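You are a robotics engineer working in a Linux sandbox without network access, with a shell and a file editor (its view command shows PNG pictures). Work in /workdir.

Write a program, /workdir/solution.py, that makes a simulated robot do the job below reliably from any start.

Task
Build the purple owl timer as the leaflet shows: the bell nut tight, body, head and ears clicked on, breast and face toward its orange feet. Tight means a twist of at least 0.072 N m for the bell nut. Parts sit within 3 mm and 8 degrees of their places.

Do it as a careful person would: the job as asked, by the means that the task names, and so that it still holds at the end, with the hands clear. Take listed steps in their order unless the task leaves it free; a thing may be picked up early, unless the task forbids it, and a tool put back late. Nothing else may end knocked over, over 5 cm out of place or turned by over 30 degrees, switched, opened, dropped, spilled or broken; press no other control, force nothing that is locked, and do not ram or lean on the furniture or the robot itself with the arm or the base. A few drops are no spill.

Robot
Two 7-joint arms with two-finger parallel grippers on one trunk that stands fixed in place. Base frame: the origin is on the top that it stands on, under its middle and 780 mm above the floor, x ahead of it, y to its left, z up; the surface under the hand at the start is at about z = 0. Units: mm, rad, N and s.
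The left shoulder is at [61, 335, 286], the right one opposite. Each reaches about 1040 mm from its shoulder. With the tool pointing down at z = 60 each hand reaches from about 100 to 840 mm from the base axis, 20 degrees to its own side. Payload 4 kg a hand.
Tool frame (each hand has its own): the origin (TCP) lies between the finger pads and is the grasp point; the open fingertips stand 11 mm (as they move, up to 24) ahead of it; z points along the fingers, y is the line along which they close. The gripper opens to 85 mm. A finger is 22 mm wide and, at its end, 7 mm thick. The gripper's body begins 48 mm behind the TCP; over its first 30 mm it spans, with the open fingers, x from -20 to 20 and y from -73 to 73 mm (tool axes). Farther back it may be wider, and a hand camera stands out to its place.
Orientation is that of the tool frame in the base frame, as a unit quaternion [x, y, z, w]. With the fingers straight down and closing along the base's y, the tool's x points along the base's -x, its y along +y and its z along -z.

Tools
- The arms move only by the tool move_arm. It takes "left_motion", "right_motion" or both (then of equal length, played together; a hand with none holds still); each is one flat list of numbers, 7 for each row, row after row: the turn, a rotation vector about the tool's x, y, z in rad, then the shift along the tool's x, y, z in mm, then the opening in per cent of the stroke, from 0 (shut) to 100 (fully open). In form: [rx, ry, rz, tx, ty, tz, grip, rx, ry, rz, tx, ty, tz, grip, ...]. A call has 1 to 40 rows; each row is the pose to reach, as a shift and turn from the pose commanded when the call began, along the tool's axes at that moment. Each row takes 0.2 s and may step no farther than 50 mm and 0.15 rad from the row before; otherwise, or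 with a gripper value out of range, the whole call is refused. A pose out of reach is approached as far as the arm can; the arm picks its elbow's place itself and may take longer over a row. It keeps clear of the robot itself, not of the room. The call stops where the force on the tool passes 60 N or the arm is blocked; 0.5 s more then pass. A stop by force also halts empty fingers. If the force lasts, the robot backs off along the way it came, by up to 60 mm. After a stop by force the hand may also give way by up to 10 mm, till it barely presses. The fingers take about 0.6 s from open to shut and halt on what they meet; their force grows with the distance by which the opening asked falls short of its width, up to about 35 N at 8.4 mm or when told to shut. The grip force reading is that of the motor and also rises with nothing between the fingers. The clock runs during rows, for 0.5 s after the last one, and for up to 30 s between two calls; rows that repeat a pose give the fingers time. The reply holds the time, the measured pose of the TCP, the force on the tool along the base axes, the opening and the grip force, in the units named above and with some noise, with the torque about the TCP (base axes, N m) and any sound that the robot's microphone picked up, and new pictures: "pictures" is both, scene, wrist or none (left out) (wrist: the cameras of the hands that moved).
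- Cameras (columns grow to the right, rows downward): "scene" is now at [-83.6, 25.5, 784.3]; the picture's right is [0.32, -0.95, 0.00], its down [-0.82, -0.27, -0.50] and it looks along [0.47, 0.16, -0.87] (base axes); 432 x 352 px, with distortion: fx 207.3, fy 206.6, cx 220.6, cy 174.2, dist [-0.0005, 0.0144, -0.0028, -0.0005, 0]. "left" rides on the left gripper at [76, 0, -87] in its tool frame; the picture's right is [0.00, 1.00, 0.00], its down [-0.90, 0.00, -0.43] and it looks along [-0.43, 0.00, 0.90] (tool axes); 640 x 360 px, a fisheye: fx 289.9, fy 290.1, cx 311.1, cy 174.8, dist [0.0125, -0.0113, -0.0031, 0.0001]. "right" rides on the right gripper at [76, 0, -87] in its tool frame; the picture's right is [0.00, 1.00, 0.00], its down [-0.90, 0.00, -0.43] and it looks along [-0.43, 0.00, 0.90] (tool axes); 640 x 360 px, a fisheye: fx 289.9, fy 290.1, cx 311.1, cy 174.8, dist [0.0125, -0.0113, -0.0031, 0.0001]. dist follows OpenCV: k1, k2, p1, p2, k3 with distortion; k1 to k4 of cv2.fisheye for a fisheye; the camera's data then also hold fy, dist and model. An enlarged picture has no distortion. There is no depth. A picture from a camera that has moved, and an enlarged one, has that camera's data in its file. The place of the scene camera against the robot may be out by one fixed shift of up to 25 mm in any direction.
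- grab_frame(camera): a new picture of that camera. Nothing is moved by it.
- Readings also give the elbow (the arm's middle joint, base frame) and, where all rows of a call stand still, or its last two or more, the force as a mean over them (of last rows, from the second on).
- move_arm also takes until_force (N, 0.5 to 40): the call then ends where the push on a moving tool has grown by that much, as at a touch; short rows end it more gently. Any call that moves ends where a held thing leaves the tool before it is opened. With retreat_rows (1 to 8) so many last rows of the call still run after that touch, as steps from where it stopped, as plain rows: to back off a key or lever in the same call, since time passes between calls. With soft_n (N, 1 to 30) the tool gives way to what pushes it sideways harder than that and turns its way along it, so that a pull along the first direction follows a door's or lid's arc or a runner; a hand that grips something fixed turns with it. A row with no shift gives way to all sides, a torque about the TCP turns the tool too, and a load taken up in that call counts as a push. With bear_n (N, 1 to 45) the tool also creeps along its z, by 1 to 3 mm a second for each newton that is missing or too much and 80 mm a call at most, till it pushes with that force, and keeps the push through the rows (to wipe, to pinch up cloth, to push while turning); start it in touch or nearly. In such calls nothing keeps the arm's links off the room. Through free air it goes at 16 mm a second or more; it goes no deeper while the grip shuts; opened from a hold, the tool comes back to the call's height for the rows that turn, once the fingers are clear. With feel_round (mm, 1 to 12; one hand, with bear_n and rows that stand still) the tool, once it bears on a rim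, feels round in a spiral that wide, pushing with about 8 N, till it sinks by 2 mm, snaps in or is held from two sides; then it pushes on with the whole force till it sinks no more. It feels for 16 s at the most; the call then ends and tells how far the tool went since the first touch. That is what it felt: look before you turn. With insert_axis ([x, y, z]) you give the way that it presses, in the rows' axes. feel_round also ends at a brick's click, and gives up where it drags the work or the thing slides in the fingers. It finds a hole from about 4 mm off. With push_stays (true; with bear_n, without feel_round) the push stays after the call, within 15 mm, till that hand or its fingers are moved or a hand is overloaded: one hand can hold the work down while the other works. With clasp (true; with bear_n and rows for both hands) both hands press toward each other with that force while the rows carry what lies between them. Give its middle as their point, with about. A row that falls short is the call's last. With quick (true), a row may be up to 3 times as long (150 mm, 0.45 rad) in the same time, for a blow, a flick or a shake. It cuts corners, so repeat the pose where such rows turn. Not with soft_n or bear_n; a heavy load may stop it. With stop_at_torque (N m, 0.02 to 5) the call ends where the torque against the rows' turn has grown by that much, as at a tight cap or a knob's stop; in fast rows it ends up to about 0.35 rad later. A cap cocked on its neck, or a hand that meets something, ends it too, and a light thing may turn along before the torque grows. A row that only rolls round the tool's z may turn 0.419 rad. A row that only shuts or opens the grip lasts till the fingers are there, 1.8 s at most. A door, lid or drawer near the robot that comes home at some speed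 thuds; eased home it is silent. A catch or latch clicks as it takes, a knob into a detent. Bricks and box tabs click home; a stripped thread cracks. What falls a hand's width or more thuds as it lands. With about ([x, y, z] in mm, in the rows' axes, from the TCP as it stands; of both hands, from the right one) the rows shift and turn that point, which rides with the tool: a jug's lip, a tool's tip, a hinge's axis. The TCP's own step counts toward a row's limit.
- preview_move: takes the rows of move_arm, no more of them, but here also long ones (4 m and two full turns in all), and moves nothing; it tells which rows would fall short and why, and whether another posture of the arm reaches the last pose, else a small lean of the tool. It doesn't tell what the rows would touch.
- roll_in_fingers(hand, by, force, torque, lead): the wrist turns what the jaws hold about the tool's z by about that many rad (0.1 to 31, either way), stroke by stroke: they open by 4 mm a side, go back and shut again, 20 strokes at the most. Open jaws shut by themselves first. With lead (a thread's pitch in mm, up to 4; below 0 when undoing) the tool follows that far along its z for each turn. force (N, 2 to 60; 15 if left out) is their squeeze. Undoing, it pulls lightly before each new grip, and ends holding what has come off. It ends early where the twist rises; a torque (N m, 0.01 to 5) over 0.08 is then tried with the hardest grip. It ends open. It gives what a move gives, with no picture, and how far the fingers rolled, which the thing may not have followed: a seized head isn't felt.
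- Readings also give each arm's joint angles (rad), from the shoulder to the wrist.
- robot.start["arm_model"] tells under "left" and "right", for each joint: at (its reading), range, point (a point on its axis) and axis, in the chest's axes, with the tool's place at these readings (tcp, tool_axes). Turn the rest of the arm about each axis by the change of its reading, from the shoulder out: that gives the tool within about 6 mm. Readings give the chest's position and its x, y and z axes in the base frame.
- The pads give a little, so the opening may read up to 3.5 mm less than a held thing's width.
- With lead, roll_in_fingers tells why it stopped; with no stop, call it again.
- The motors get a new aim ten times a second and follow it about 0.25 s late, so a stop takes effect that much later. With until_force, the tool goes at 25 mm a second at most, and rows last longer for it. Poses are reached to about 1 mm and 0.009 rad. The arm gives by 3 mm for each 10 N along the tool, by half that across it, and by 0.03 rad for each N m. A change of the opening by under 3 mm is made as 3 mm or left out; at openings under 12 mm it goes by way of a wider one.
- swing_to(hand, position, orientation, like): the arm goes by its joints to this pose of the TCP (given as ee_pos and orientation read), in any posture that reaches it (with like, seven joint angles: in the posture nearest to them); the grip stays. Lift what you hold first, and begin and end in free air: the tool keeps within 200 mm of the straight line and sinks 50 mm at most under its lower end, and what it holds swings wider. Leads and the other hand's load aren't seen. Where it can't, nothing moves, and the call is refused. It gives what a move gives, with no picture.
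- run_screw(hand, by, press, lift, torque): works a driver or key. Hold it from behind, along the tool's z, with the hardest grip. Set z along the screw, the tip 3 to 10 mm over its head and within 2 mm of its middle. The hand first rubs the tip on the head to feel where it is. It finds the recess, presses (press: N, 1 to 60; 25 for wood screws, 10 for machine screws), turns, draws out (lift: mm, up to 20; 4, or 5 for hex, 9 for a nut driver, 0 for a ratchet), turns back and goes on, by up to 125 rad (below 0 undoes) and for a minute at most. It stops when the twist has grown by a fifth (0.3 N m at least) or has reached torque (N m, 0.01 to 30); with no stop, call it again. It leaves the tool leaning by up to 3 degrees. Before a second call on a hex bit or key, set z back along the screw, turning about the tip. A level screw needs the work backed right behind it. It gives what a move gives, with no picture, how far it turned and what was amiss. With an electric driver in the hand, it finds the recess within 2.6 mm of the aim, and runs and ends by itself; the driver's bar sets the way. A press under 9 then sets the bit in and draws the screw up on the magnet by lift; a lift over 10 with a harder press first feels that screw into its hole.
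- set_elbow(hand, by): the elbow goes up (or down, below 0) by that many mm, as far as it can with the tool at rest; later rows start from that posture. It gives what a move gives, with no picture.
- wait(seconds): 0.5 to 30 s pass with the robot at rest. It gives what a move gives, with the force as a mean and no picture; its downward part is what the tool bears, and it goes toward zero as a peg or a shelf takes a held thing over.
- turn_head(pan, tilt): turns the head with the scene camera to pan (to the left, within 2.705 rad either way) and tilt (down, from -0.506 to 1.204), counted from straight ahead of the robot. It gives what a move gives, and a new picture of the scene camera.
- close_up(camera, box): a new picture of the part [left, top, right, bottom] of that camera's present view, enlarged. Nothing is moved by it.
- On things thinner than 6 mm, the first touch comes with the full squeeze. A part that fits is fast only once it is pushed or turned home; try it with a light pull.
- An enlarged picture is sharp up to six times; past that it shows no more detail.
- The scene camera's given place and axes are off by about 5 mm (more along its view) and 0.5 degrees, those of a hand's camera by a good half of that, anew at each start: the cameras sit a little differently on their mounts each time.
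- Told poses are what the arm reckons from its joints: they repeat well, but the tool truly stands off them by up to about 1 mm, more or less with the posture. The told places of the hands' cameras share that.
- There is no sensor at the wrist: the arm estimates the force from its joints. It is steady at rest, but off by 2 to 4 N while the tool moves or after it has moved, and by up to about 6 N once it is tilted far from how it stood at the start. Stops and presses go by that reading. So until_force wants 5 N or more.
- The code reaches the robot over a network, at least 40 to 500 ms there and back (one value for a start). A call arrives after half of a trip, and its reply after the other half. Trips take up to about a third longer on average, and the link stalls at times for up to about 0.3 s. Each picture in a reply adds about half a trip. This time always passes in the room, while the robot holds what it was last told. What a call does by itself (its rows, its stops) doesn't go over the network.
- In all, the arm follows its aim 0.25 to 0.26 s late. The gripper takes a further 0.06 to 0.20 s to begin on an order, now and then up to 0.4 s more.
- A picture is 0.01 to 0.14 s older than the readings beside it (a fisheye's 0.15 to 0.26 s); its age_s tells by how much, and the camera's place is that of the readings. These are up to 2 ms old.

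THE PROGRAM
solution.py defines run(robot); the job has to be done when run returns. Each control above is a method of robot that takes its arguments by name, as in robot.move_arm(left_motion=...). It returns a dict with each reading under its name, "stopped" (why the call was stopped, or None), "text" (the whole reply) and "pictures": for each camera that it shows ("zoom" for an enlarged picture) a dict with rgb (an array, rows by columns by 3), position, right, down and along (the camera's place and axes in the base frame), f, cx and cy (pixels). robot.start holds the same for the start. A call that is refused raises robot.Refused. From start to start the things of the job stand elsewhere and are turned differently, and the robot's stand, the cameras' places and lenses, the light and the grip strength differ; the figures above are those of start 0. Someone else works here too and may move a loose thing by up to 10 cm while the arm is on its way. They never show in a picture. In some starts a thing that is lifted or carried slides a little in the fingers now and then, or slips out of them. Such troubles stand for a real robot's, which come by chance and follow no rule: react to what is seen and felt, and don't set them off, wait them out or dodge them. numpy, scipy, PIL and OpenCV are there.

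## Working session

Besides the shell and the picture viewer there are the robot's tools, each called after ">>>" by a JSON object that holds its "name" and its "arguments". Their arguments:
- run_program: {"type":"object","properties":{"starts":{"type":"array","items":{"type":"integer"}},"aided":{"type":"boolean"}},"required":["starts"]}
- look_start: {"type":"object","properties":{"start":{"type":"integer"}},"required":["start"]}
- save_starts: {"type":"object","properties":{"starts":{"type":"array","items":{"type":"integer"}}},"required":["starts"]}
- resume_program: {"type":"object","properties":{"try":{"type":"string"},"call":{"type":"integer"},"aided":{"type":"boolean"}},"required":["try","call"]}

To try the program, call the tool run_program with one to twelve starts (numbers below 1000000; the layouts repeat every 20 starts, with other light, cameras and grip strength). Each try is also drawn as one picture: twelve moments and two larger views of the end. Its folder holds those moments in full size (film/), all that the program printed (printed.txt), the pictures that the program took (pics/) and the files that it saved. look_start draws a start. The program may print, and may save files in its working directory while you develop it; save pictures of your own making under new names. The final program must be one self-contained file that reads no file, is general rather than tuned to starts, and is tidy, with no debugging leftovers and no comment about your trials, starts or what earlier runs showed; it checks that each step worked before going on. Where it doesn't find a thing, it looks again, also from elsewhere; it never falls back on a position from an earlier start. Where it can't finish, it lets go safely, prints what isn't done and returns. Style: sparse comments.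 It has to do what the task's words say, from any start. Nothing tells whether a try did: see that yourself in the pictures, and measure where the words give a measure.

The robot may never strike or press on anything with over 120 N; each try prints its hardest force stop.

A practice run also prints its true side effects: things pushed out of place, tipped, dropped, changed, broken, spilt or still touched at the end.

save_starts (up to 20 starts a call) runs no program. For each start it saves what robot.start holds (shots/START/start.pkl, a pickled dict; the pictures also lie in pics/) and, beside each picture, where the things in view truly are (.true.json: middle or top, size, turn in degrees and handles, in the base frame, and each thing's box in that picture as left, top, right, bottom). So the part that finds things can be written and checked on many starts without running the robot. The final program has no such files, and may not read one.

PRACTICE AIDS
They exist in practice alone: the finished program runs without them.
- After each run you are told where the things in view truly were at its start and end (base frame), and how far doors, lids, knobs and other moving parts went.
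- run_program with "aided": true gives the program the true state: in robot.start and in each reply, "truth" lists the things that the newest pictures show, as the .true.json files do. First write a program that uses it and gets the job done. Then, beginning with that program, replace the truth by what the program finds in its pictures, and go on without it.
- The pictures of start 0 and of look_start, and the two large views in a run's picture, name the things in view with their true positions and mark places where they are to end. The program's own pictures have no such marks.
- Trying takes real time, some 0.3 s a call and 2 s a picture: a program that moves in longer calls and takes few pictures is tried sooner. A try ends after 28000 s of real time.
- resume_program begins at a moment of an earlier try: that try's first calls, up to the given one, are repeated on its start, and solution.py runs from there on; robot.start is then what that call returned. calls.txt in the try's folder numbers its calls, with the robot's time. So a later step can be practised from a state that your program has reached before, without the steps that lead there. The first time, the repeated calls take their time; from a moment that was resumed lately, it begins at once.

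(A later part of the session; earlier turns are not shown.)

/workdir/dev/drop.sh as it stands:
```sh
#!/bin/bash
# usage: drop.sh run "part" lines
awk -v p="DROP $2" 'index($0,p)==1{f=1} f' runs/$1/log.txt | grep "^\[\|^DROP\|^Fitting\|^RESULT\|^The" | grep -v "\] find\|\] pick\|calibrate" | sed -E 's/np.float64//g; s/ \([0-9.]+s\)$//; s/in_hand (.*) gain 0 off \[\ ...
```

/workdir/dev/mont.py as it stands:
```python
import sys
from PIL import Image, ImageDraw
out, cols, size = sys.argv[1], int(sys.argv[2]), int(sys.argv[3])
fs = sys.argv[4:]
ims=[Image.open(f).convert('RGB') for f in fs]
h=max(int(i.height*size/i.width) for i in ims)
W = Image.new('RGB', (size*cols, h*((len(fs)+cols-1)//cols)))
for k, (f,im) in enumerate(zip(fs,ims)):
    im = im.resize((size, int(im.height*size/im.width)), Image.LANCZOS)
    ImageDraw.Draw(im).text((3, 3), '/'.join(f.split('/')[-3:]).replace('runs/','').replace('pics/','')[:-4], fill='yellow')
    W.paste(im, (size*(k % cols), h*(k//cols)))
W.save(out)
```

View /tmp/m.png

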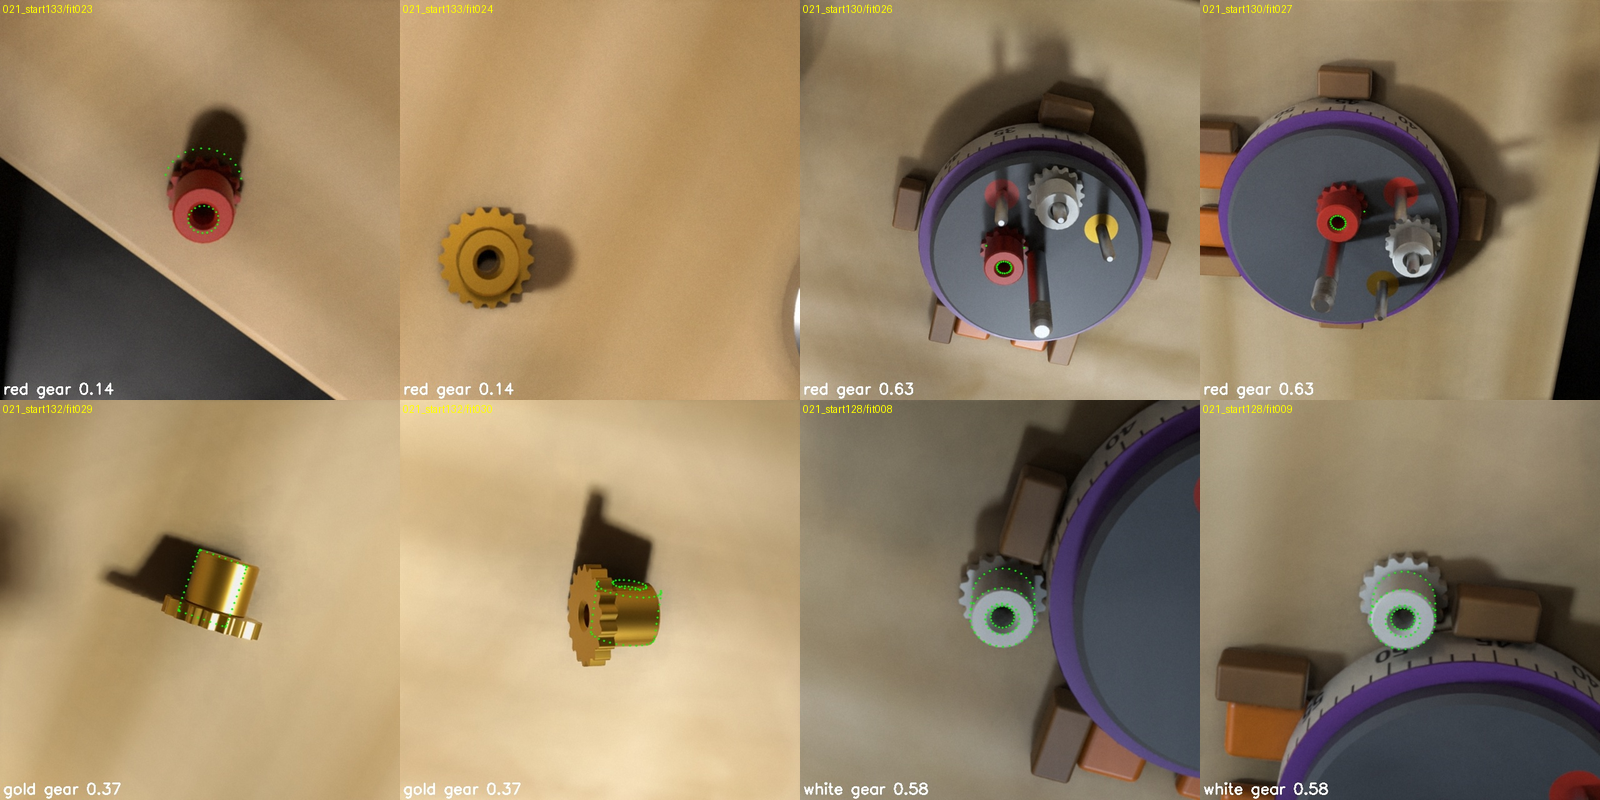

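```bash
cd /workdir; dev/drop.sh 021_start131 "head" 16; dev/drop.sh 021_start132 "head" 22;  dev/drop.sh 021_start133 "ear" 14; grep -h "insert bell nut" runs/020_*/log.txt runs/021_start{129,131,132}/log.txt | cut -c1-60
```

```text
DROP head at row 12 of 14 [303.4 61.58 163.55 -3.12 0. ]
Fitting the head: dropped on purpose.
[1117] inspect head 0.00 [303. 61.3 131.8] yaw 1.6 lean 0.4 TRUE c [112.0, 143.0, 26.0] foot -12.0 yaw -52 tilt 94
[1126] inspect head 0.46 [344.3 61.9 108.6] yaw 28.8 lean 179.1 TRUE c [112.0, 143.0, 26.0] foot -12.0 yaw -52 tilt 94
[1126] plan head NONE
  x9
Fitting the head: no hand can take it.
[1137] inspect head 0.00 [344.3 61.9 108.6] yaw 28.8 lean 179.1 TRUE c [112.0, 143.0, 26.0] foot -12.0 yaw -52 tilt 94
[1146] inspect head 0.40 [344. 62. 105.2] yaw 64.3 lean 178.7 TRUE c [112.0, 143.0, 26.0] foot -12.0 yaw -52 tilt 94
[1155] inspect head 0.00 [486.6 -34. 81.4] yaw -157.4 lean 175.8 TRUE c [112.0, 143.0, 26.0] foot -12.0 yaw -52 tilt 94
[1161] inspect head 0.00 [487.7 -36. 35.7] yaw 21.3 lean 0.0 TRUE c [112.0, 143.0, 26.0] foot -12.0 yaw -52 tilt 94
[1173] inspect head 0.38 [130.4 133.8 23.3] yaw -34.5 lean 89.8 TRUE c [112.0, 143.0, 26.0] foot -12.0 yaw -52 tilt 94
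[1179] inspect head 0.00 [128.3 129.2 35.7] yaw 18.9 lean 0.0 TRUE c [112.0, 143.0, 26.0] foot -12.0 yaw -52 tilt 94
[1188] inspect head 0.00 [457.8 -37.5 63. ] yaw -178.5 lean 85.2 TRUE c [112.0, 143.0, 26.0] foot -12.0 yaw -52 tilt 94
[1197] inspect head 0.00 [134.3 145. 86.2] yaw 138.1 lean 167.2 TRUE c [112.0, 143.0, 26.0] foot -12.0 yaw -52 tilt 94
[1215] inspect head 0.46 [343.7 61.4 107.2] yaw 10.2 lean 176.1 TRUE c [112.0, 143.0, 26.0] foot -12.0 yaw -52 tilt 94
DROP head at row 13 of 15 [353.97 113.4 163.75 -3.12 0. ]
Fitting the head: dropped on purpose.
[1154] inspect head 0.00 [353.3 113.6 131. ] yaw 1.1 lean 0.3 TRUE c [144.0, 208.0, 20.0] foot -10.0 yaw -30 tilt 163
[1163] inspect head 0.48 [394.4 111.4 111.3] yaw 141.3 lean 175.7 TRUE c [144.0, 208.0, 20.0] foot -10.0 yaw -30 tilt 163
[1163] plan head NONE
  x9
Fitting the head: no hand can take it.
[1174] inspect head 0.31 [396.6 114. 108.1] yaw -158.8 lean 177.5 TRUE c [144.0, 208.0, 20.0] foot -10.0 yaw -30 tilt 163
[1183] inspect head 0.00 [394.3 114.1 105.9] yaw 1.1 lean 0.0 TRUE c [144.0, 208.0, 20.0] foot -10.0 yaw -30 tilt 163
[1192] inspect head 0.00 [545.3 65.5 89.3] yaw 154.4 lean 168.3 TRUE c [144.0, 208.0, 20.0] foot -10.0 yaw -30 tilt 163
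[1204] inspect head 0.34 [145.7 208.1 38.7] yaw 59.9 lean 174.3 TRUE c [144.0, 208.0, 20.0] foot -10.0 yaw -30 tilt 163
[1210] inspect head 0.37 [141.1 209.7 43.3] yaw 81.0 lean 178.2 TRUE c [144.0, 208.0, 20.0] foot -10.0 yaw -30 tilt 163
[1222] inspect head 0.35 [140.6 209.1 42.7] yaw 84.1 lean 179.0 TRUE c [144.0, 208.0, 20.0] foot -10.0 yaw -30 tilt 163
[1228] inspect head 0.38 [145.1 208. 41.6] yaw 72.9 lean 169.5 TRUE c [144.0, 208.0, 20.0] foot -10.0 yaw -30 tilt 163
[1246] inspect head 0.45 [395.3 110.8 111.2] yaw 81.1 lean 173.9 TRUE c [144.0, 208.0, 20.0] foot -10.0 yaw -30 tilt 163
[1246] plan head NONE
  x6
[1247] plan head 14.5 left [397.75 104.9 107.16 -4.34 -0.24] [382.81 242.66 77.21 -5.24 -0.26] 0 (56, 21, (2.792526803190927), 0, 2.5)
[1249] measure head True [396. 109.7 111.2] yaw 83.1 lean 173.9 TRUE c [144.0, 208.0, 20.0] foot -10.0 yaw -30 tilt 163
[1253] hand head thinks [395.7 109.5 111.2] yaw 83.1 lean 173.9 TRUE c [144.0, 208.0, 20.0] foot -10.0 yaw -30 tilt 163
Fitting the head: the left hand met something on its way.
[1268] inspect head 0.00 [393.7 223.2 111.9] yaw 41.2 lean 98.0 TRUE c [144.0, 208.0, 20.0] foot -10.0 yaw -30 tilt 163
DROP ear at row 9 of 18 [278.04 19.56 115.87 -3.13 0. ]
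Fitting the ear: dropped on purpose.
[2205] inspect ear 0.00 [281.1 24.1 110. ] yaw 0.9 lean 0.3 TRUE c [265.0, -7.0, 46.0] foot 36.0 yaw 0 tilt 0
[2214] inspect ear 0.63 [265.1 -5.7 45.2] yaw 179.6 lean 178.5 TRUE c [265.0, -7.0, 46.0] foot 36.0 yaw 0 tilt 0
[2214] plan ear NONE
  x3
[2218] plan ear 21.3 right [255.42 11.37 49.06 -4.2 0.85] [244.82 119.56 64.19 -1.57 -0.7 ] 0 (13.8, 4, (-2.2689280275926285), 7, 4.5)
[2220] measure ear True [265.9 -7.3 45.2] yaw 174.9 lean 178.5 TRUE c [265.0, -7.0, 46.0] foot 36.0 yaw 0 tilt 0
Fitting the ear: the hand met something on its way down.
[2234] inspect ear 0.58 [264.6 -6.2 42.5] yaw -179.3 lean 177.6 TRUE c [265.0, -7.0, 46.0] foot 36.0 yaw 0 tilt 0
[2234] plan ear NONE
  x6
[2235] plan ear 2.9 right [264.58 -5.68 55.88 -1.56 -0.04] [244.82 107.13 70.94 -1.57 -0.04] 0 (13.8, 4, (-3.141592653589793), 0, 7)
[2237] measure ear True [264.7 -6.7 42.5] yaw 171.9 lean 177.6 TRUE c [265.0, -7.0, 46.0] foot 36.0 yaw 0 tilt 0
[169] insert bell nut left [ 0.1 -0.5  5.8] (0.3s)
[175] insert bell nut left [-0.1  0.4  5.4] (0.3s)
[198] insert bell nut left [-0.4  0.4  6.1] (0.3s)
[172] insert bell nut left [0.1 0.6 6.1] (0.3s)
[169] insert bell nut left [-0.5  0.7  5.8] (0.3s)
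[305] insert bell nut left [-0.6  0.2  5.8] (0.3s)
[724] insert bell nut left [-0.3  0.2  5.8] (0.2s)
[957] insert bell nut left [0.7 0.2 5.6] (0.3s)
```

```bash
cd /workdir; f(){ grep -B1 "^\[$2\] inspect" runs/$1/log.txt | grep -o "fit[0-9]*" | head -1; }; last(){ awk -v p="DROP $2" 'index($0,p)==1{n++} n=='$3 runs/$1/log.txt | grep -B1 "\] inspect $2 0.[4-9]" | grep -o "fit[0-9]*" | head -1; }; python dev/mont.py /tmp/m.png 4 400 runs/021_start133/$(f 021_start133 1202).jpg runs/020_start124/$(f 020_start124 184 | sed 's/.*/fit029/').jpg runs/021_start131/$(last 021_start131 head 1).jpg runs/021_start132/$(last 021_start132 head 1).jpg runs/021_start133/$(last 021_start133 ear 1).jpg runs/021_start131/$(last 021_start131 wing 2).jpg runs/021_start128/$(last 021_start128 wing 2).jpg runs/021_start128/film/$(ls runs/021_start128/film | tail -1)
```

```text
(no output)
```

View /tmp/m.png

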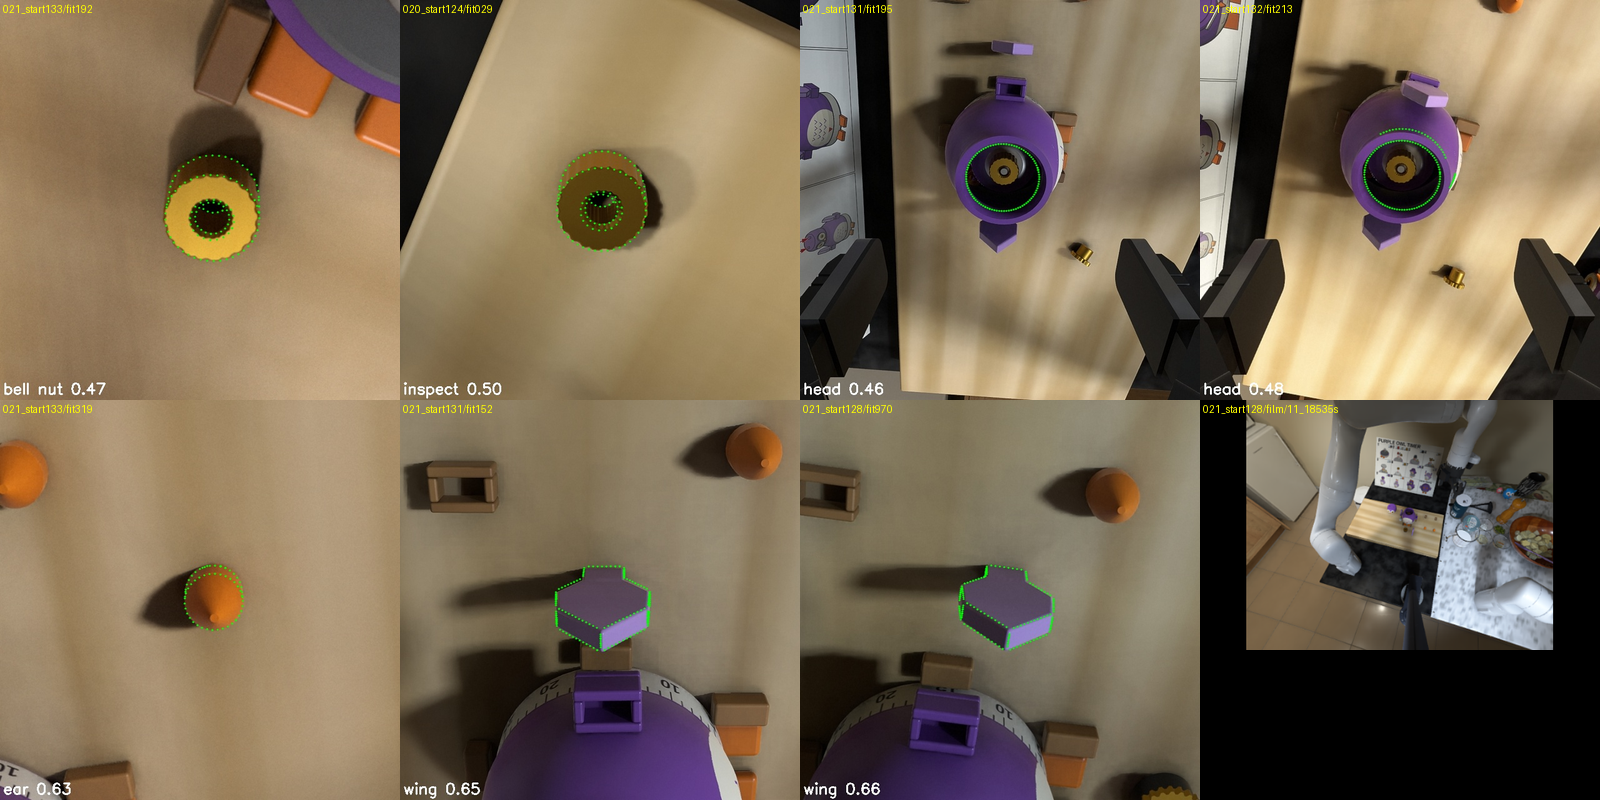

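```bash
cd /workdir && wc -l src/*.py dev/*.py && cat src/a_core.py src/b_view.py
```

```text
   283 src/a_core.py
   175 src/b_view.py
   197 src/c_hand.py
   143 src/d_parts.py
   134 src/e_bench.py
   168 src/f_find.py
   228 src/g_job.py
    51 dev/cal0.py
    30 dev/cal1.py
   130 dev/debug.py
    29 dev/drops.py
    12 dev/ed.py
    39 dev/fing.py
    22 dev/g1.py
    82 dev/g2.py
    91 dev/geo.py
    78 dev/lib0.py
    11 dev/load.py
    12 dev/mont.py
    16 dev/mount.py
    15 dev/slides.py
     9 dev/survey_only.py
    27 dev/t1.py
    22 dev/t10.py
    18 dev/t2.py
    26 dev/t3.py
    11 dev/t4.py
    36 dev/t5.py
    15 dev/t6.py
    22 dev/t7.py
    16 dev/t8.py
    10 dev/t9.py
    36 dev/v0.py
  2194 total
"""Builds the purple owl timer. Units are mm and rad; poses are 4 x 4 matrices."""
import contextlib
import functools
import itertools
import operator
from typing import NamedTuple

import cv2
import numpy as np
from scipy import ndimage
from scipy.spatial.transform import Rotation

X, Y, Z = np.eye(3)
norm, score_of = np.linalg.norm, operator.itemgetter(0)
cv2.setNumThreads(1)


class Trouble(Exception):
    pass


def pose(p=(0, 0, 0), turn=(0, 0, 0)):
    T = np.eye(4)
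    T[:3, :3] = Rotation.from_rotvec(np.array(turn, float)).as_matrix()
    T[:3, 3] = p
    return T


def inv(T):
    out = np.eye(4)
    out[:3, :3] = T[:3, :3].T
    out[:3, 3] = -T[:3, :3].T @ T[:3, 3]
    return out


def apply(T, points):
    return np.asarray(points, float) @ T[:3, :3].T + T[:3, 3]


def turn_of(T):
    return Rotation.from_matrix(T[:3, :3]).as_rotvec()


def rigid(T):
    return pose(T[:3, 3], turn_of(T))


def yaw_of(T):
    return np.arctan2(-T[0, 1], T[1, 1])


def lean_of(T):
    return np.arccos(np.clip(T[2, 2], -1, 1))


def wrap(a):
    return (a + np.pi) % (2 * np.pi) - np.pi


def unit(v):
    return v / (norm(v, axis=-1, keepdims=True) + 1e-12)


# ---------------------------------------------------------------- shapes

RAY_STEPS = np.r_[0.5, 1:12, 12:170:2.5]


class Shape:
    """A part's edges and solids in its own frame: z up from its foot, x toward the owl's back."""

    def __init__(self):
        self.points, self.tangents, self.lathes, self.prisms = [], [], [], []
        self.pale = None

    def ring(self, centre, r, axis=Z):
        a = np.linspace(0, 2 * np.pi, int(np.clip(5 * r, 20, 90)), endpoint=False)[:, None]
        u = unit(np.cross(axis, X if axis[2] else Z))
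        v = np.cross(axis, u)
        self.points.append(centre + r * (np.cos(a) * u + np.sin(a) * v))
        self.tangents.append(np.cos(a) * v - np.sin(a) * u)
        return self

    def line(self, *corners):
        for a, b in itertools.pairwise(np.array(corners, float)):
            n = int(max(2, norm(b - a) / 1.5))
            self.points.append(a + (np.arange(n)[:, None] + 1) / (n + 1) * (b - a))
            self.tangents.append(np.tile(unit(b - a), (n, 1)))
        return self

    def lathe(self, profile, rings=(), outlines=(), at=(0, 0, 0)):
        profile, at = np.array(profile, float), np.array(at, float)
        self.lathes.append((profile, outlines, at))
        for i in rings:
            self.ring(at + profile[i, 1] * Z, profile[i, 0])
        return self

    def prism(self, corners, y0, y1):
        """A convex solid: anticlockwise (x, z) corners, drawn out along y."""
        c = np.array(corners, float)
        d = unit(np.roll(c, -1, 0) - c)
        normals = np.vstack([np.c_[d[:, 1], 0 * d[:, 0], -d[:, 0]], Y, -Y])
        offsets = np.r_[d[:, 1] * c[:, 0] - d[:, 0] * c[:, 1], max(y0, y1), -min(y0, y1)]
        self.prisms.append((normals, offsets))
        return self

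    def box(self, x0, x1, y0, y1, z0, z1):
        return self.prism([(x0, z0), (x1, z0), (x1, z1), (x0, z1)], y0, y1)

    def cloud(self):
        """Points spread over the surface."""
        points = list(self.points)
        for profile, _, at in self.lathes:
            for a, b in itertools.pairwise(profile):
                for r, z in np.linspace(a, b, 2 + int(norm(b - a) / 4)):
                    turns = np.linspace(0, 2 * np.pi, 8 + int(1.5 * r), endpoint=False)
                    points.append(at + np.c_[r * np.cos(turns), r * np.sin(turns), z + 0 * turns])
        return np.concatenate(points)

    def hides(self, points, eye):
        ray = unit(eye - points)
        hidden = np.zeros(len(points), bool)
        for profile, _, at in self.lathes:
            (_, low), (wide, high) = profile.min(0), profile.max(0)
            way, size = at + (low + high) / 2 * Z - points, np.hypot(wide, (high - low) / 2)
            ahead = (way * ray).sum(1)
            index = np.nonzero(~hidden & ((way * way).sum(1) - ahead ** 2 < size ** 2))[0]
            if len(index) == 0:
                continue
            steps = RAY_STEPS[(RAY_STEPS < ahead[index].max() + size) & (RAY_STEPS > ahead[index].min() - size)]
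            x, y, z = (points[index] - at).T[..., None] + ray[index].T[..., None] * steps
            r = np.sqrt(x * x + y * y)
            near = (r < wide) & (z > low) & (z < high)
            r, z, inside = r[near], z[near], np.zeros(near.sum(), bool)
            for (r0, z0), (r1, z1) in itertools.pairwise([*profile.tolist(), profile[0]]):
                if z0 != z1:
                    inside ^= ((z0 > z) != (z1 > z)) & (r < r0 + (z - z0) * (r1 - r0) / (z1 - z0))
            hidden[index[np.nonzero(near)[0][inside]]] = True
        for normals, offsets in self.prisms:
            rate = ray @ normals.T + 1e-12
            t = (offsets - 0.1 - points @ normals.T) / rate
            hidden |= np.where(rate < 0, t, 0.3).max(1) < np.where(rate > 0, t, 1e3).min(1)
        return hidden

    def edges(self, eye):
        points, tangents = list(self.points), list(self.tangents)
        for profile, outlines, at in self.lathes:
            for first, last in outlines:
                for p, t in outline(profile[first:last + 1], eye - at):
                    points.append(at + p)
                    tangents.append(t)
        points, tangents = np.concatenate(points), np.concatenate(tangents)
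        seen = ~self.hides(points, eye)
        return points[seen], tangents[seen]


def outline(profile, eye):
    """The two silhouette lines of a smooth surface of revolution."""
    r, z = profile.T
    middles = (z[1:] + z[:-1]) / 2
    heights = np.linspace(z[0], z[-1], 400)
    radii = np.interp(heights, z, r)
    slopes = np.interp(heights, middles, np.diff(r) / np.diff(z))
    cos = (radii + slopes * (eye[2] - heights)) / (np.hypot(eye[0], eye[1]) + 1e-9)
    ok = abs(cos) < 1
    if ok.sum() < 3:
        return
    for side in (1, -1):
        a = np.arctan2(eye[1], eye[0]) + side * np.arccos(cos[ok])
        points = np.c_[radii[ok] * np.cos(a), radii[ok] * np.sin(a), heights[ok]]
        steps = np.cross(np.diff(points, axis=0), unit(eye - points[1:]))
        pick = 1 + np.nonzero(np.diff(np.floor(np.cumsum(norm(steps, axis=1)) / 1.2 + 0.5)))[0]
        normals = np.c_[np.cos(a), np.sin(a), -slopes[ok]][pick]
        yield points[pick], unit(np.cross(normals, eye - points[pick]))


PINS = {"red": (18.7, 15.8), "white": (23.5, 0.0), "gold": (15.0, -16.9)}
PLATE, POST_TOP, PIN_TOP = 22.0, 60.0, 42.0


def base_shape():
    s = Shape().lathe([(0, 0), (38, 0), (38, 16), (34, 16), (34, 20.5), (32.5, PLATE), (3, PLATE),
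                       (3, 58.5), (2, POST_TOP), (0, POST_TOP)], [2, 3, 4, 5, 8], [(1, 2), (6, 7)])
    for x, y in PINS.values():
        s.ring(np.array([x, y, PLATE + 0.1]), 5.2)
        s.lathe([(0, PLATE), (1.8, PLATE), (1.8, 40), (0.8, PIN_TOP), (0, PIN_TOP)], [], [(1, 2)], (x, y, 0))
    for side in (1, -1):
        s.line((-39, 4.2 * side, 4), (-50, 4.2 * side, 4), (-50, 18 * side, 4))
    return s


def sleeve_shape(radius, height, bore, mouth, teeth=0):
    foot = [(teeth, 0), (teeth, 3.2), (radius, 3.2)] if teeth else [(radius, 0)]
    n = len(foot)
    profile = [(bore, 0), *foot, (radius, height - 0.6), (radius - 0.6, height), (mouth, height),
               (bore, height - mouth + bore)]
    return Shape().lathe(profile, [0, n, n + 1, n + 3, n + 4], [(n, n + 1)])


def bridge_shape():
    s = sleeve_shape(8.5, 12, 3.4, 4.65)
    for x, y in PINS.values():
        s.lathe([(2.5, 0), (5.5, 0), (5.5, 2.6), (5.1, 3), (3.6, 3), (2.5, 1.9)], [1, 2, 4, 5], [], (x, y, 0))
        along = unit(np.array([x, y, 0]))
        for side in (2.5, -2.5):
            edge = side * np.cross(Z, along) + 2.5 * Z
            s.line(edge + 9 * along, edge + (x, y, 0) - 5.5 * along)
    return s


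def bell_shape():
    return Shape().lathe([(3.35, 8.4), (19, 5), (19, 0), (21, 0), (21, 6), (17.3, 8.6), (12, 10), (3.35, 10)],
                         [0, 2, 3, 4, 6, 7], [(3, 4)])


def body_shape():
    s = Shape().lathe([(34.5, 0), (38.1, 0), (39.6, 10), (39.3, 20), (37.2, 31), (32.6, 42), (27, 51), (27, 60),
                       (23.4, 60), (21.1, 56.2), (21.1, 50)], [1, 7, 8, 9], [(1, 6), (6, 7)])
    for k in (1, -1):
        s.box(-8.9, 8.9, 39 * k, 50.8 * k, 13.2, 24.5)
        for z in (13.2, 24.5):
            s.line((-8.9, 39 * k, z), (-8.9, 50.8 * k, z), (8.9, 50.8 * k, z), (8.9, 39 * k, z))
        s.line(*[(x, y * k, 24.5) for x, y in ((-6.3, 41.1), (-6.3, 48.1), (6.3, 48.1), (6.3, 41.1), (-6.3, 41.1))])
        for x in (-8.9, 8.9):
            s.line((x, 50.8 * k, 13.2), (x, 50.8 * k, 24.5))
    s.pale = np.array([(-r * np.cos(a), r * np.sin(a), z) for r, z in ((40, 14), (39.7, 20), (38.8, 25), (37.8, 30))
                       for a in np.linspace(-0.35, 0.35, 8)])
    return s


def head_shape():
    s = Shape().lathe([(0, 0), (20.5, 0), (20.5, 6), (25, 6), (27.5, 12), (28.1, 19), (28, 26), (26.6, 32),
                       (22.5, 38), (0, 38)], [1, 3, 8], [(1, 2), (3, 8)])
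    for k in (1, -1):
        s.lathe([(0, 38), (3, 38), (3, 42), (2, 44), (0, 44)], [1, 3], [(1, 2)], (0, 13.5 * k, 0))
        for r in (11.1, 6.1):
            s.ring(np.array([-26.2, 11.95 * k, 21.8]), r, np.array([-0.913, 0.408 * k, 0]))
    s.pale = np.array([(-r * np.cos(a), k * r * np.sin(a), z) for r, z in ((28.5, 16), (28.5, 23), (28, 27), (27.5, 30))
                       for a in np.linspace(0.25, 0.6, 4) for k in (1, -1)])
    return s


def wing_shape():
    corners = [(-6, 10), (6, 10), (13, 20), (12, 32), (0, 46.4), (-12, 32), (-13, 20)]
    s = Shape().prism(corners, -3, 3).box(-6, 6, -3, 3, 0, 10)
    for y in (-3, 3):
        s.line(*[(x, y, z) for x, z in [(6, 0), *corners[1:], corners[0], (-6, 0), (6, 0)]])
    for x, z in [*corners[2:], (6, 0), (-6, 0)]:
        for dy in (-0.5, 0, 0.5):
            s.line((x, dy - 2.5, z), (x, dy + 2.5, z))
    return s


def ear_shape():
    return Shape().lathe([(0, 0), (6.9, 0), (6.9, 7.5), (6.1, 11), (4.1, 15), (1, 20), (0, 20)],
                         [1, 2, 5], [(1, 2), (2, 5)])


def fingertip(width):
    """How far the fingertips stand ahead of the TCP at this opening."""
    return np.sqrt(57.15 ** 2 - (width / 2 - 5.7) ** 2) - 32.8


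def finger_boxes(width):
    """The x, y and z ranges that the finger on the tool's +y side fills."""
    y, z = width / 2, fingertip(width)
    return [(-11, 11, y, y + 6.7, z - 37.5, z), (-11, 11, y + 6.7, y + 15, z - 30, z - 12),
            (-14, 14, y + 6.7, y + 22, z - 42, z - 30), (-20, 20, y + 0.5, y + 33, z - 80, z - 39)]


def finger_shape(width):
    s, tip = Shape(), fingertip(width)
    for k in (1, -1):
        for x0, x1, y0, y1, z0, z1 in finger_boxes(width):
            s.box(x0, x1, k * y0, k * y1, z0, z1)
        y = width / 2 + 0.05
        for out in (1.53, 6.6):
            s.line((10.85, k * (y + out), tip - 4), (10.85, k * (y + out), tip - 34))
        s.line((6, k * y, tip), (-6, k * y, tip)).line((-10.85, k * y, tip - 4), (-10.85, k * y, tip - 21))
        for x, back in ((10.85, 37.25), (9.58, 1.27)) * 3:
            s.line((x, k * (y + 1.5), tip - back), (x, k * (y + 6.5), tip - back))
    return s


# ---------------------------------------------------------------- fitting shapes to pictures

def camera_of(picture):
    T = pose(picture["position"])
    T[:3, :3] = Rotation.from_matrix(np.c_[picture["right"], picture["down"], picture["along"]]).as_matrix()
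    return T


def likeness(hue, colour):
    """1 where a hue (log red / green, log green / blue) is this colour, falling to 0."""
    return np.exp(-0.5 * (((hue - np.array(colour)) / (0.25, 0.4)) ** 2).sum(-1))


class View:
    """An undistorted picture of the ball round point, with its camera's pose and what may block the sight."""

    def __init__(self, picture, camera, tool, width, point, radius):
        self.rgb, self.f, self.point, self.radius = picture["rgb"], picture["f"], point, radius
        self.centre = np.array([picture["cx"], picture["cy"]])
        self.camera, self.tool, self.width = camera, tool, width
        self.blockers = [(finger_shape(width), tool)]
        logs = np.log(cv2.GaussianBlur(self.rgb.astype(np.float32), (0, 0), 0.9) + 15)
        self.tones = np.dstack([0.6 * logs.mean(2), logs[..., 0] - logs[..., 1], logs[..., 1] - logs[..., 2]])

    def project(self, points):
        q = (points - self.camera[:3, 3]) @ self.camera[:3, :3]
        return self.centre + self.f * q[..., :2] / np.maximum(q[..., 2:], 1)

    def inside(self, uv):
        (rows, columns, _), u, v = self.rgb.shape, uv[..., 0], uv[..., 1]
        return (u > 3) & (u < columns - 4) & (v > 3) & (v < rows - 4)

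    def on_level(self, uv, z):
        """The points at height z that these pixels show."""
        rays = np.c_[(uv - self.centre) / self.f, np.ones(len(uv))] @ self.camera[:3, :3].T
        return self.camera[:3, 3] + rays * (z - self.camera[2, 3]) / rays[:, 2:]

    def hues(self, points):
        u, v = np.rint(self.project(points[~self.blocked(points)])).astype(int).T
        return self.tones[v, u, 1:]

    def ground(self, T, radius):
        """The usual hue on a circle round T."""
        hues = self.hues(apply(T, Shape().ring(0 * Z, radius).points[0]))
        return np.median(hues, 0) if len(hues) else np.full(2, np.inf)

    def patches(self, colour, radius):
        """The pixels in the middle of patches of about this colour and size, the clearest first."""
        inner = cv2.GaussianBlur(self.tones[::4, ::4], (0, 0), 0.4 * radius / 4)
        around = [ndimage.shift(inner, (0.45 * radius * np.cos(a), 0.45 * radius * np.sin(a), 0), order=0, mode="nearest")
                  for a in np.arange(8) * np.pi / 4]
        contrast = np.sort(norm((inner - around) * (0.5, 1, 1), axis=3), axis=0)[1]
        clear = likeness(inner[..., 1:], colour) * contrast / (contrast + 0.2)
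        v, u = np.nonzero((clear == ndimage.maximum_filter(clear, int(radius / 4) * 2 + 1)) & (clear > 0.1))
        return 4 * np.c_[u, v][np.argsort(-clear[v, u])]

    def scale(self, T):
        return self.f / norm(T[:3, 3] - self.camera[:3, 3])

    def blocked(self, points):
        hidden = ~self.inside(self.project(points))
        for shape, T in self.blockers:
            hidden |= shape.hides(apply(inv(T), points), apply(inv(T), self.camera[:3, 3]))
        return hidden

    def edges(self, shape, T):
        points, tangents = shape.edges(apply(inv(T), self.camera[:3, 3]))
        seen = ~self.blocked(apply(T, points))
        return points[seen], tangents[seen]

    def draw(self, poses, points, tangents):
        """Pixels and pixel normals of edge samples, for one pose or a stack of them."""
        turn = np.swapaxes(poses[..., :3, :3], -1, -2)
        world = points @ turn + poses[..., None, :3, 3]
        uv = self.project(world)
        return uv, unit(self.project(world + 0.05 * tangents @ turn) - uv)[..., ::-1] * (1, -1)

    @functools.lru_cache(maxsize=6)
    def gradients(self, blur):
        smooth = cv2.GaussianBlur(self.tones, (0, 0), blur)
        gx, gy = (cv2.Sobel(smooth, -1, *d, scale=(blur + 0.5) / 8) for d in ((1, 0), (0, 1)))
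        return [cv2.transform(product, np.ones((1, 3))).ravel() for product in (gx * gx, 2 * gx * gy, gy * gy)]

    def support(self, uv, normals, blur):
        """0 to 1 for each sample: how clearly the picture has an edge there that runs the same way."""
        ok = self.inside(uv)
        pixels = (np.rint(uv) @ (1, self.rgb.shape[1]) * ok).astype(int)
        xx, xy, yy = (a[pixels] for a in self.gradients(1.25 ** np.clip(round(np.log(blur) / np.log(1.25)), -1, 8)))
        across = abs(xx * normals[..., 0] ** 2 + xy * normals[..., 0] * normals[..., 1] + yy * normals[..., 1] ** 2)
        across, along = np.sqrt(across), np.sqrt(abs(xx + yy - across))
        return ok * np.maximum(across - 1.5 * along, 0) / (across + 0.02)

    def offsets(self, uv, normals, reach):
        """Distance along each normal to the best edge within reach, and its weight."""
        steps = np.arange(-reach - 1.5, reach + 1.51, 0.5)
        q = (uv[:, None] + steps[:, None] * normals[:, None]).astype(np.float32)
        line = cv2.remap(self.tones, q[..., 0], q[..., 1], cv2.INTER_LINEAR, borderMode=cv2.BORDER_REPLICATE)
        slope, steps = norm(line[:, 4:] - line[:, :-4], axis=2), steps[2:-2]
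        k = np.clip(np.argmax(slope * np.exp(-0.5 * (steps / reach) ** 2), 1), 1, len(steps) - 2)
        a, b, c = (slope[np.arange(len(k)), k + i] for i in (-1, 0, 1))
        shift = np.clip(0.5 * (a - c) / np.minimum(a - 2 * b + c, -1e-6), -1, 1)
        return steps[k] + 0.5 * shift, np.minimum(b / 0.12, 1) * ((b >= a) & (b >= c))


def nudged(frame, twists, T):
    """T moved by twists (shift, turn) that are given in frame."""
    twists = np.asarray(twists, float)
    moves = np.zeros(twists.shape[:-1] + (4, 4))
    moves[..., :3, :3] = Rotation.from_rotvec(twists[..., 3:]).as_matrix()
    moves[..., :3, 3], moves[..., 3, 3] = twists[..., :3], 1
    return frame @ moves @ inv(frame) @ T


def refine(sights, T, frame, spread, start, reaches):
    """Draws the edge samples of each view onto its edges; spread tells how freely each twist may go."""
    twist, free = np.array(start, float), np.nonzero(spread)[0]
    prior = np.diag(1 / np.asarray(spread, float)[free] ** 2)
    for reach in reaches:
        trials, rows = nudged(frame, twist + np.vstack([np.zeros(6), 1e-4 * np.eye(6)[free]]), T), []
        for view, samples in sights:
            uv, normals = view.draw(trials, *samples)
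            rows.append((((uv[1:] - uv[0]) * normals[0]).sum(2).T / 1e-4, *view.offsets(uv[0], normals[0], reach)))
        jacobian, offsets, weights = map(np.concatenate, zip(*rows))
        step = np.zeros(len(free))
        for _ in range(5):
            w = weights / (1 + ((offsets - jacobian @ step) / (0.35 * reach)) ** 2)
            step = np.linalg.solve(jacobian.T * w @ jacobian + prior, jacobian.T * w @ offsets - prior @ twist[free])
        twist[free] += step
    return rigid(nudged(frame, twist, T))


def match(view, shape, T):
    samples = view.edges(shape, T)
    return view.support(*view.draw(T, *samples), 1).mean() if len(samples[0]) >= 15 else 0.0


def faces_front(view, shape, T):
    """Above 0 where the pale patches of a purple part lie as T has them, below 0 where they lie opposite."""
    votes, eye = 0, apply(inv(T), view.camera[:3, 3])
    for k in (1, -1):
        points = shape.pale * (k, k, 1)
        facing = ((unit(points * (1, 1, 0)) + 0.15 * Z) * unit(eye - points)).sum(1) > 0.35
        hues = view.hues(apply(T, points[facing]))
        votes += k * np.sign(0.2 - hues[:, 0] + hues[:, 1]).sum()
    return votes / len(shape.pale)


def fit(views, shape, guesses, span, spread, frame=None, step=0.5, tries=3):
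    """Searches +-span around each guess in the first view, then refines in all. Returns the pose and its match.

    span and spread are twists in frame, or along the base's axes if there is none."""
    view, starts = views[0], []
    blur = 0.45 * step * view.scale(guesses[0])
    for T in guesses:
        pivot, samples = pose(T[:3, 3]) if frame is None else frame, view.edges(shape, T)
        if len(samples[0]) < 15:
            continue
        size = max(norm(apply(inv(pivot) @ T, samples[0]), axis=1).mean(), 5)
        steps = np.r_[[step] * 3, [step / size] * 3]
        grid = np.array(list(itertools.product(*[d * np.arange(-(s // d), s // d + 1) for s, d in zip(span, steps)])))
        few = [a[::1 + len(a) // 160] for a in samples]
        scores = np.concatenate([view.support(*view.draw(nudged(pivot, some, T), *few), blur).mean(1)
                                 for some in np.array_split(grid, 1 + len(grid) // 1500)])
        for _ in range(1 + (tries - 1) // len(guesses)):
            starts.append((scores.max(), T, pivot, grid[np.argmax(scores)]))
            scores[(abs(grid - starts[-1][3]) < 2.5 * steps).all(1)] = 0
    best, reach = (guesses[0], 0.0), float(np.clip(round(2.5 * blur), 3, 8))
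    for score, T, pivot, start in sorted(starts, key=score_of, reverse=True)[:tries]:
        sights = [(v, v.edges(shape, nudged(pivot, start, T))) for v in views]
        if score > 0 and all(len(samples[0]) >= 15 for _, samples in sights):
            found = refine(sights, T, pivot, spread, start, (reach, reach, 3, 2, 2))
            best = max(best, (found, np.mean([match(v, shape, found) for v in views])), key=lambda b: b[1])
    return best
```

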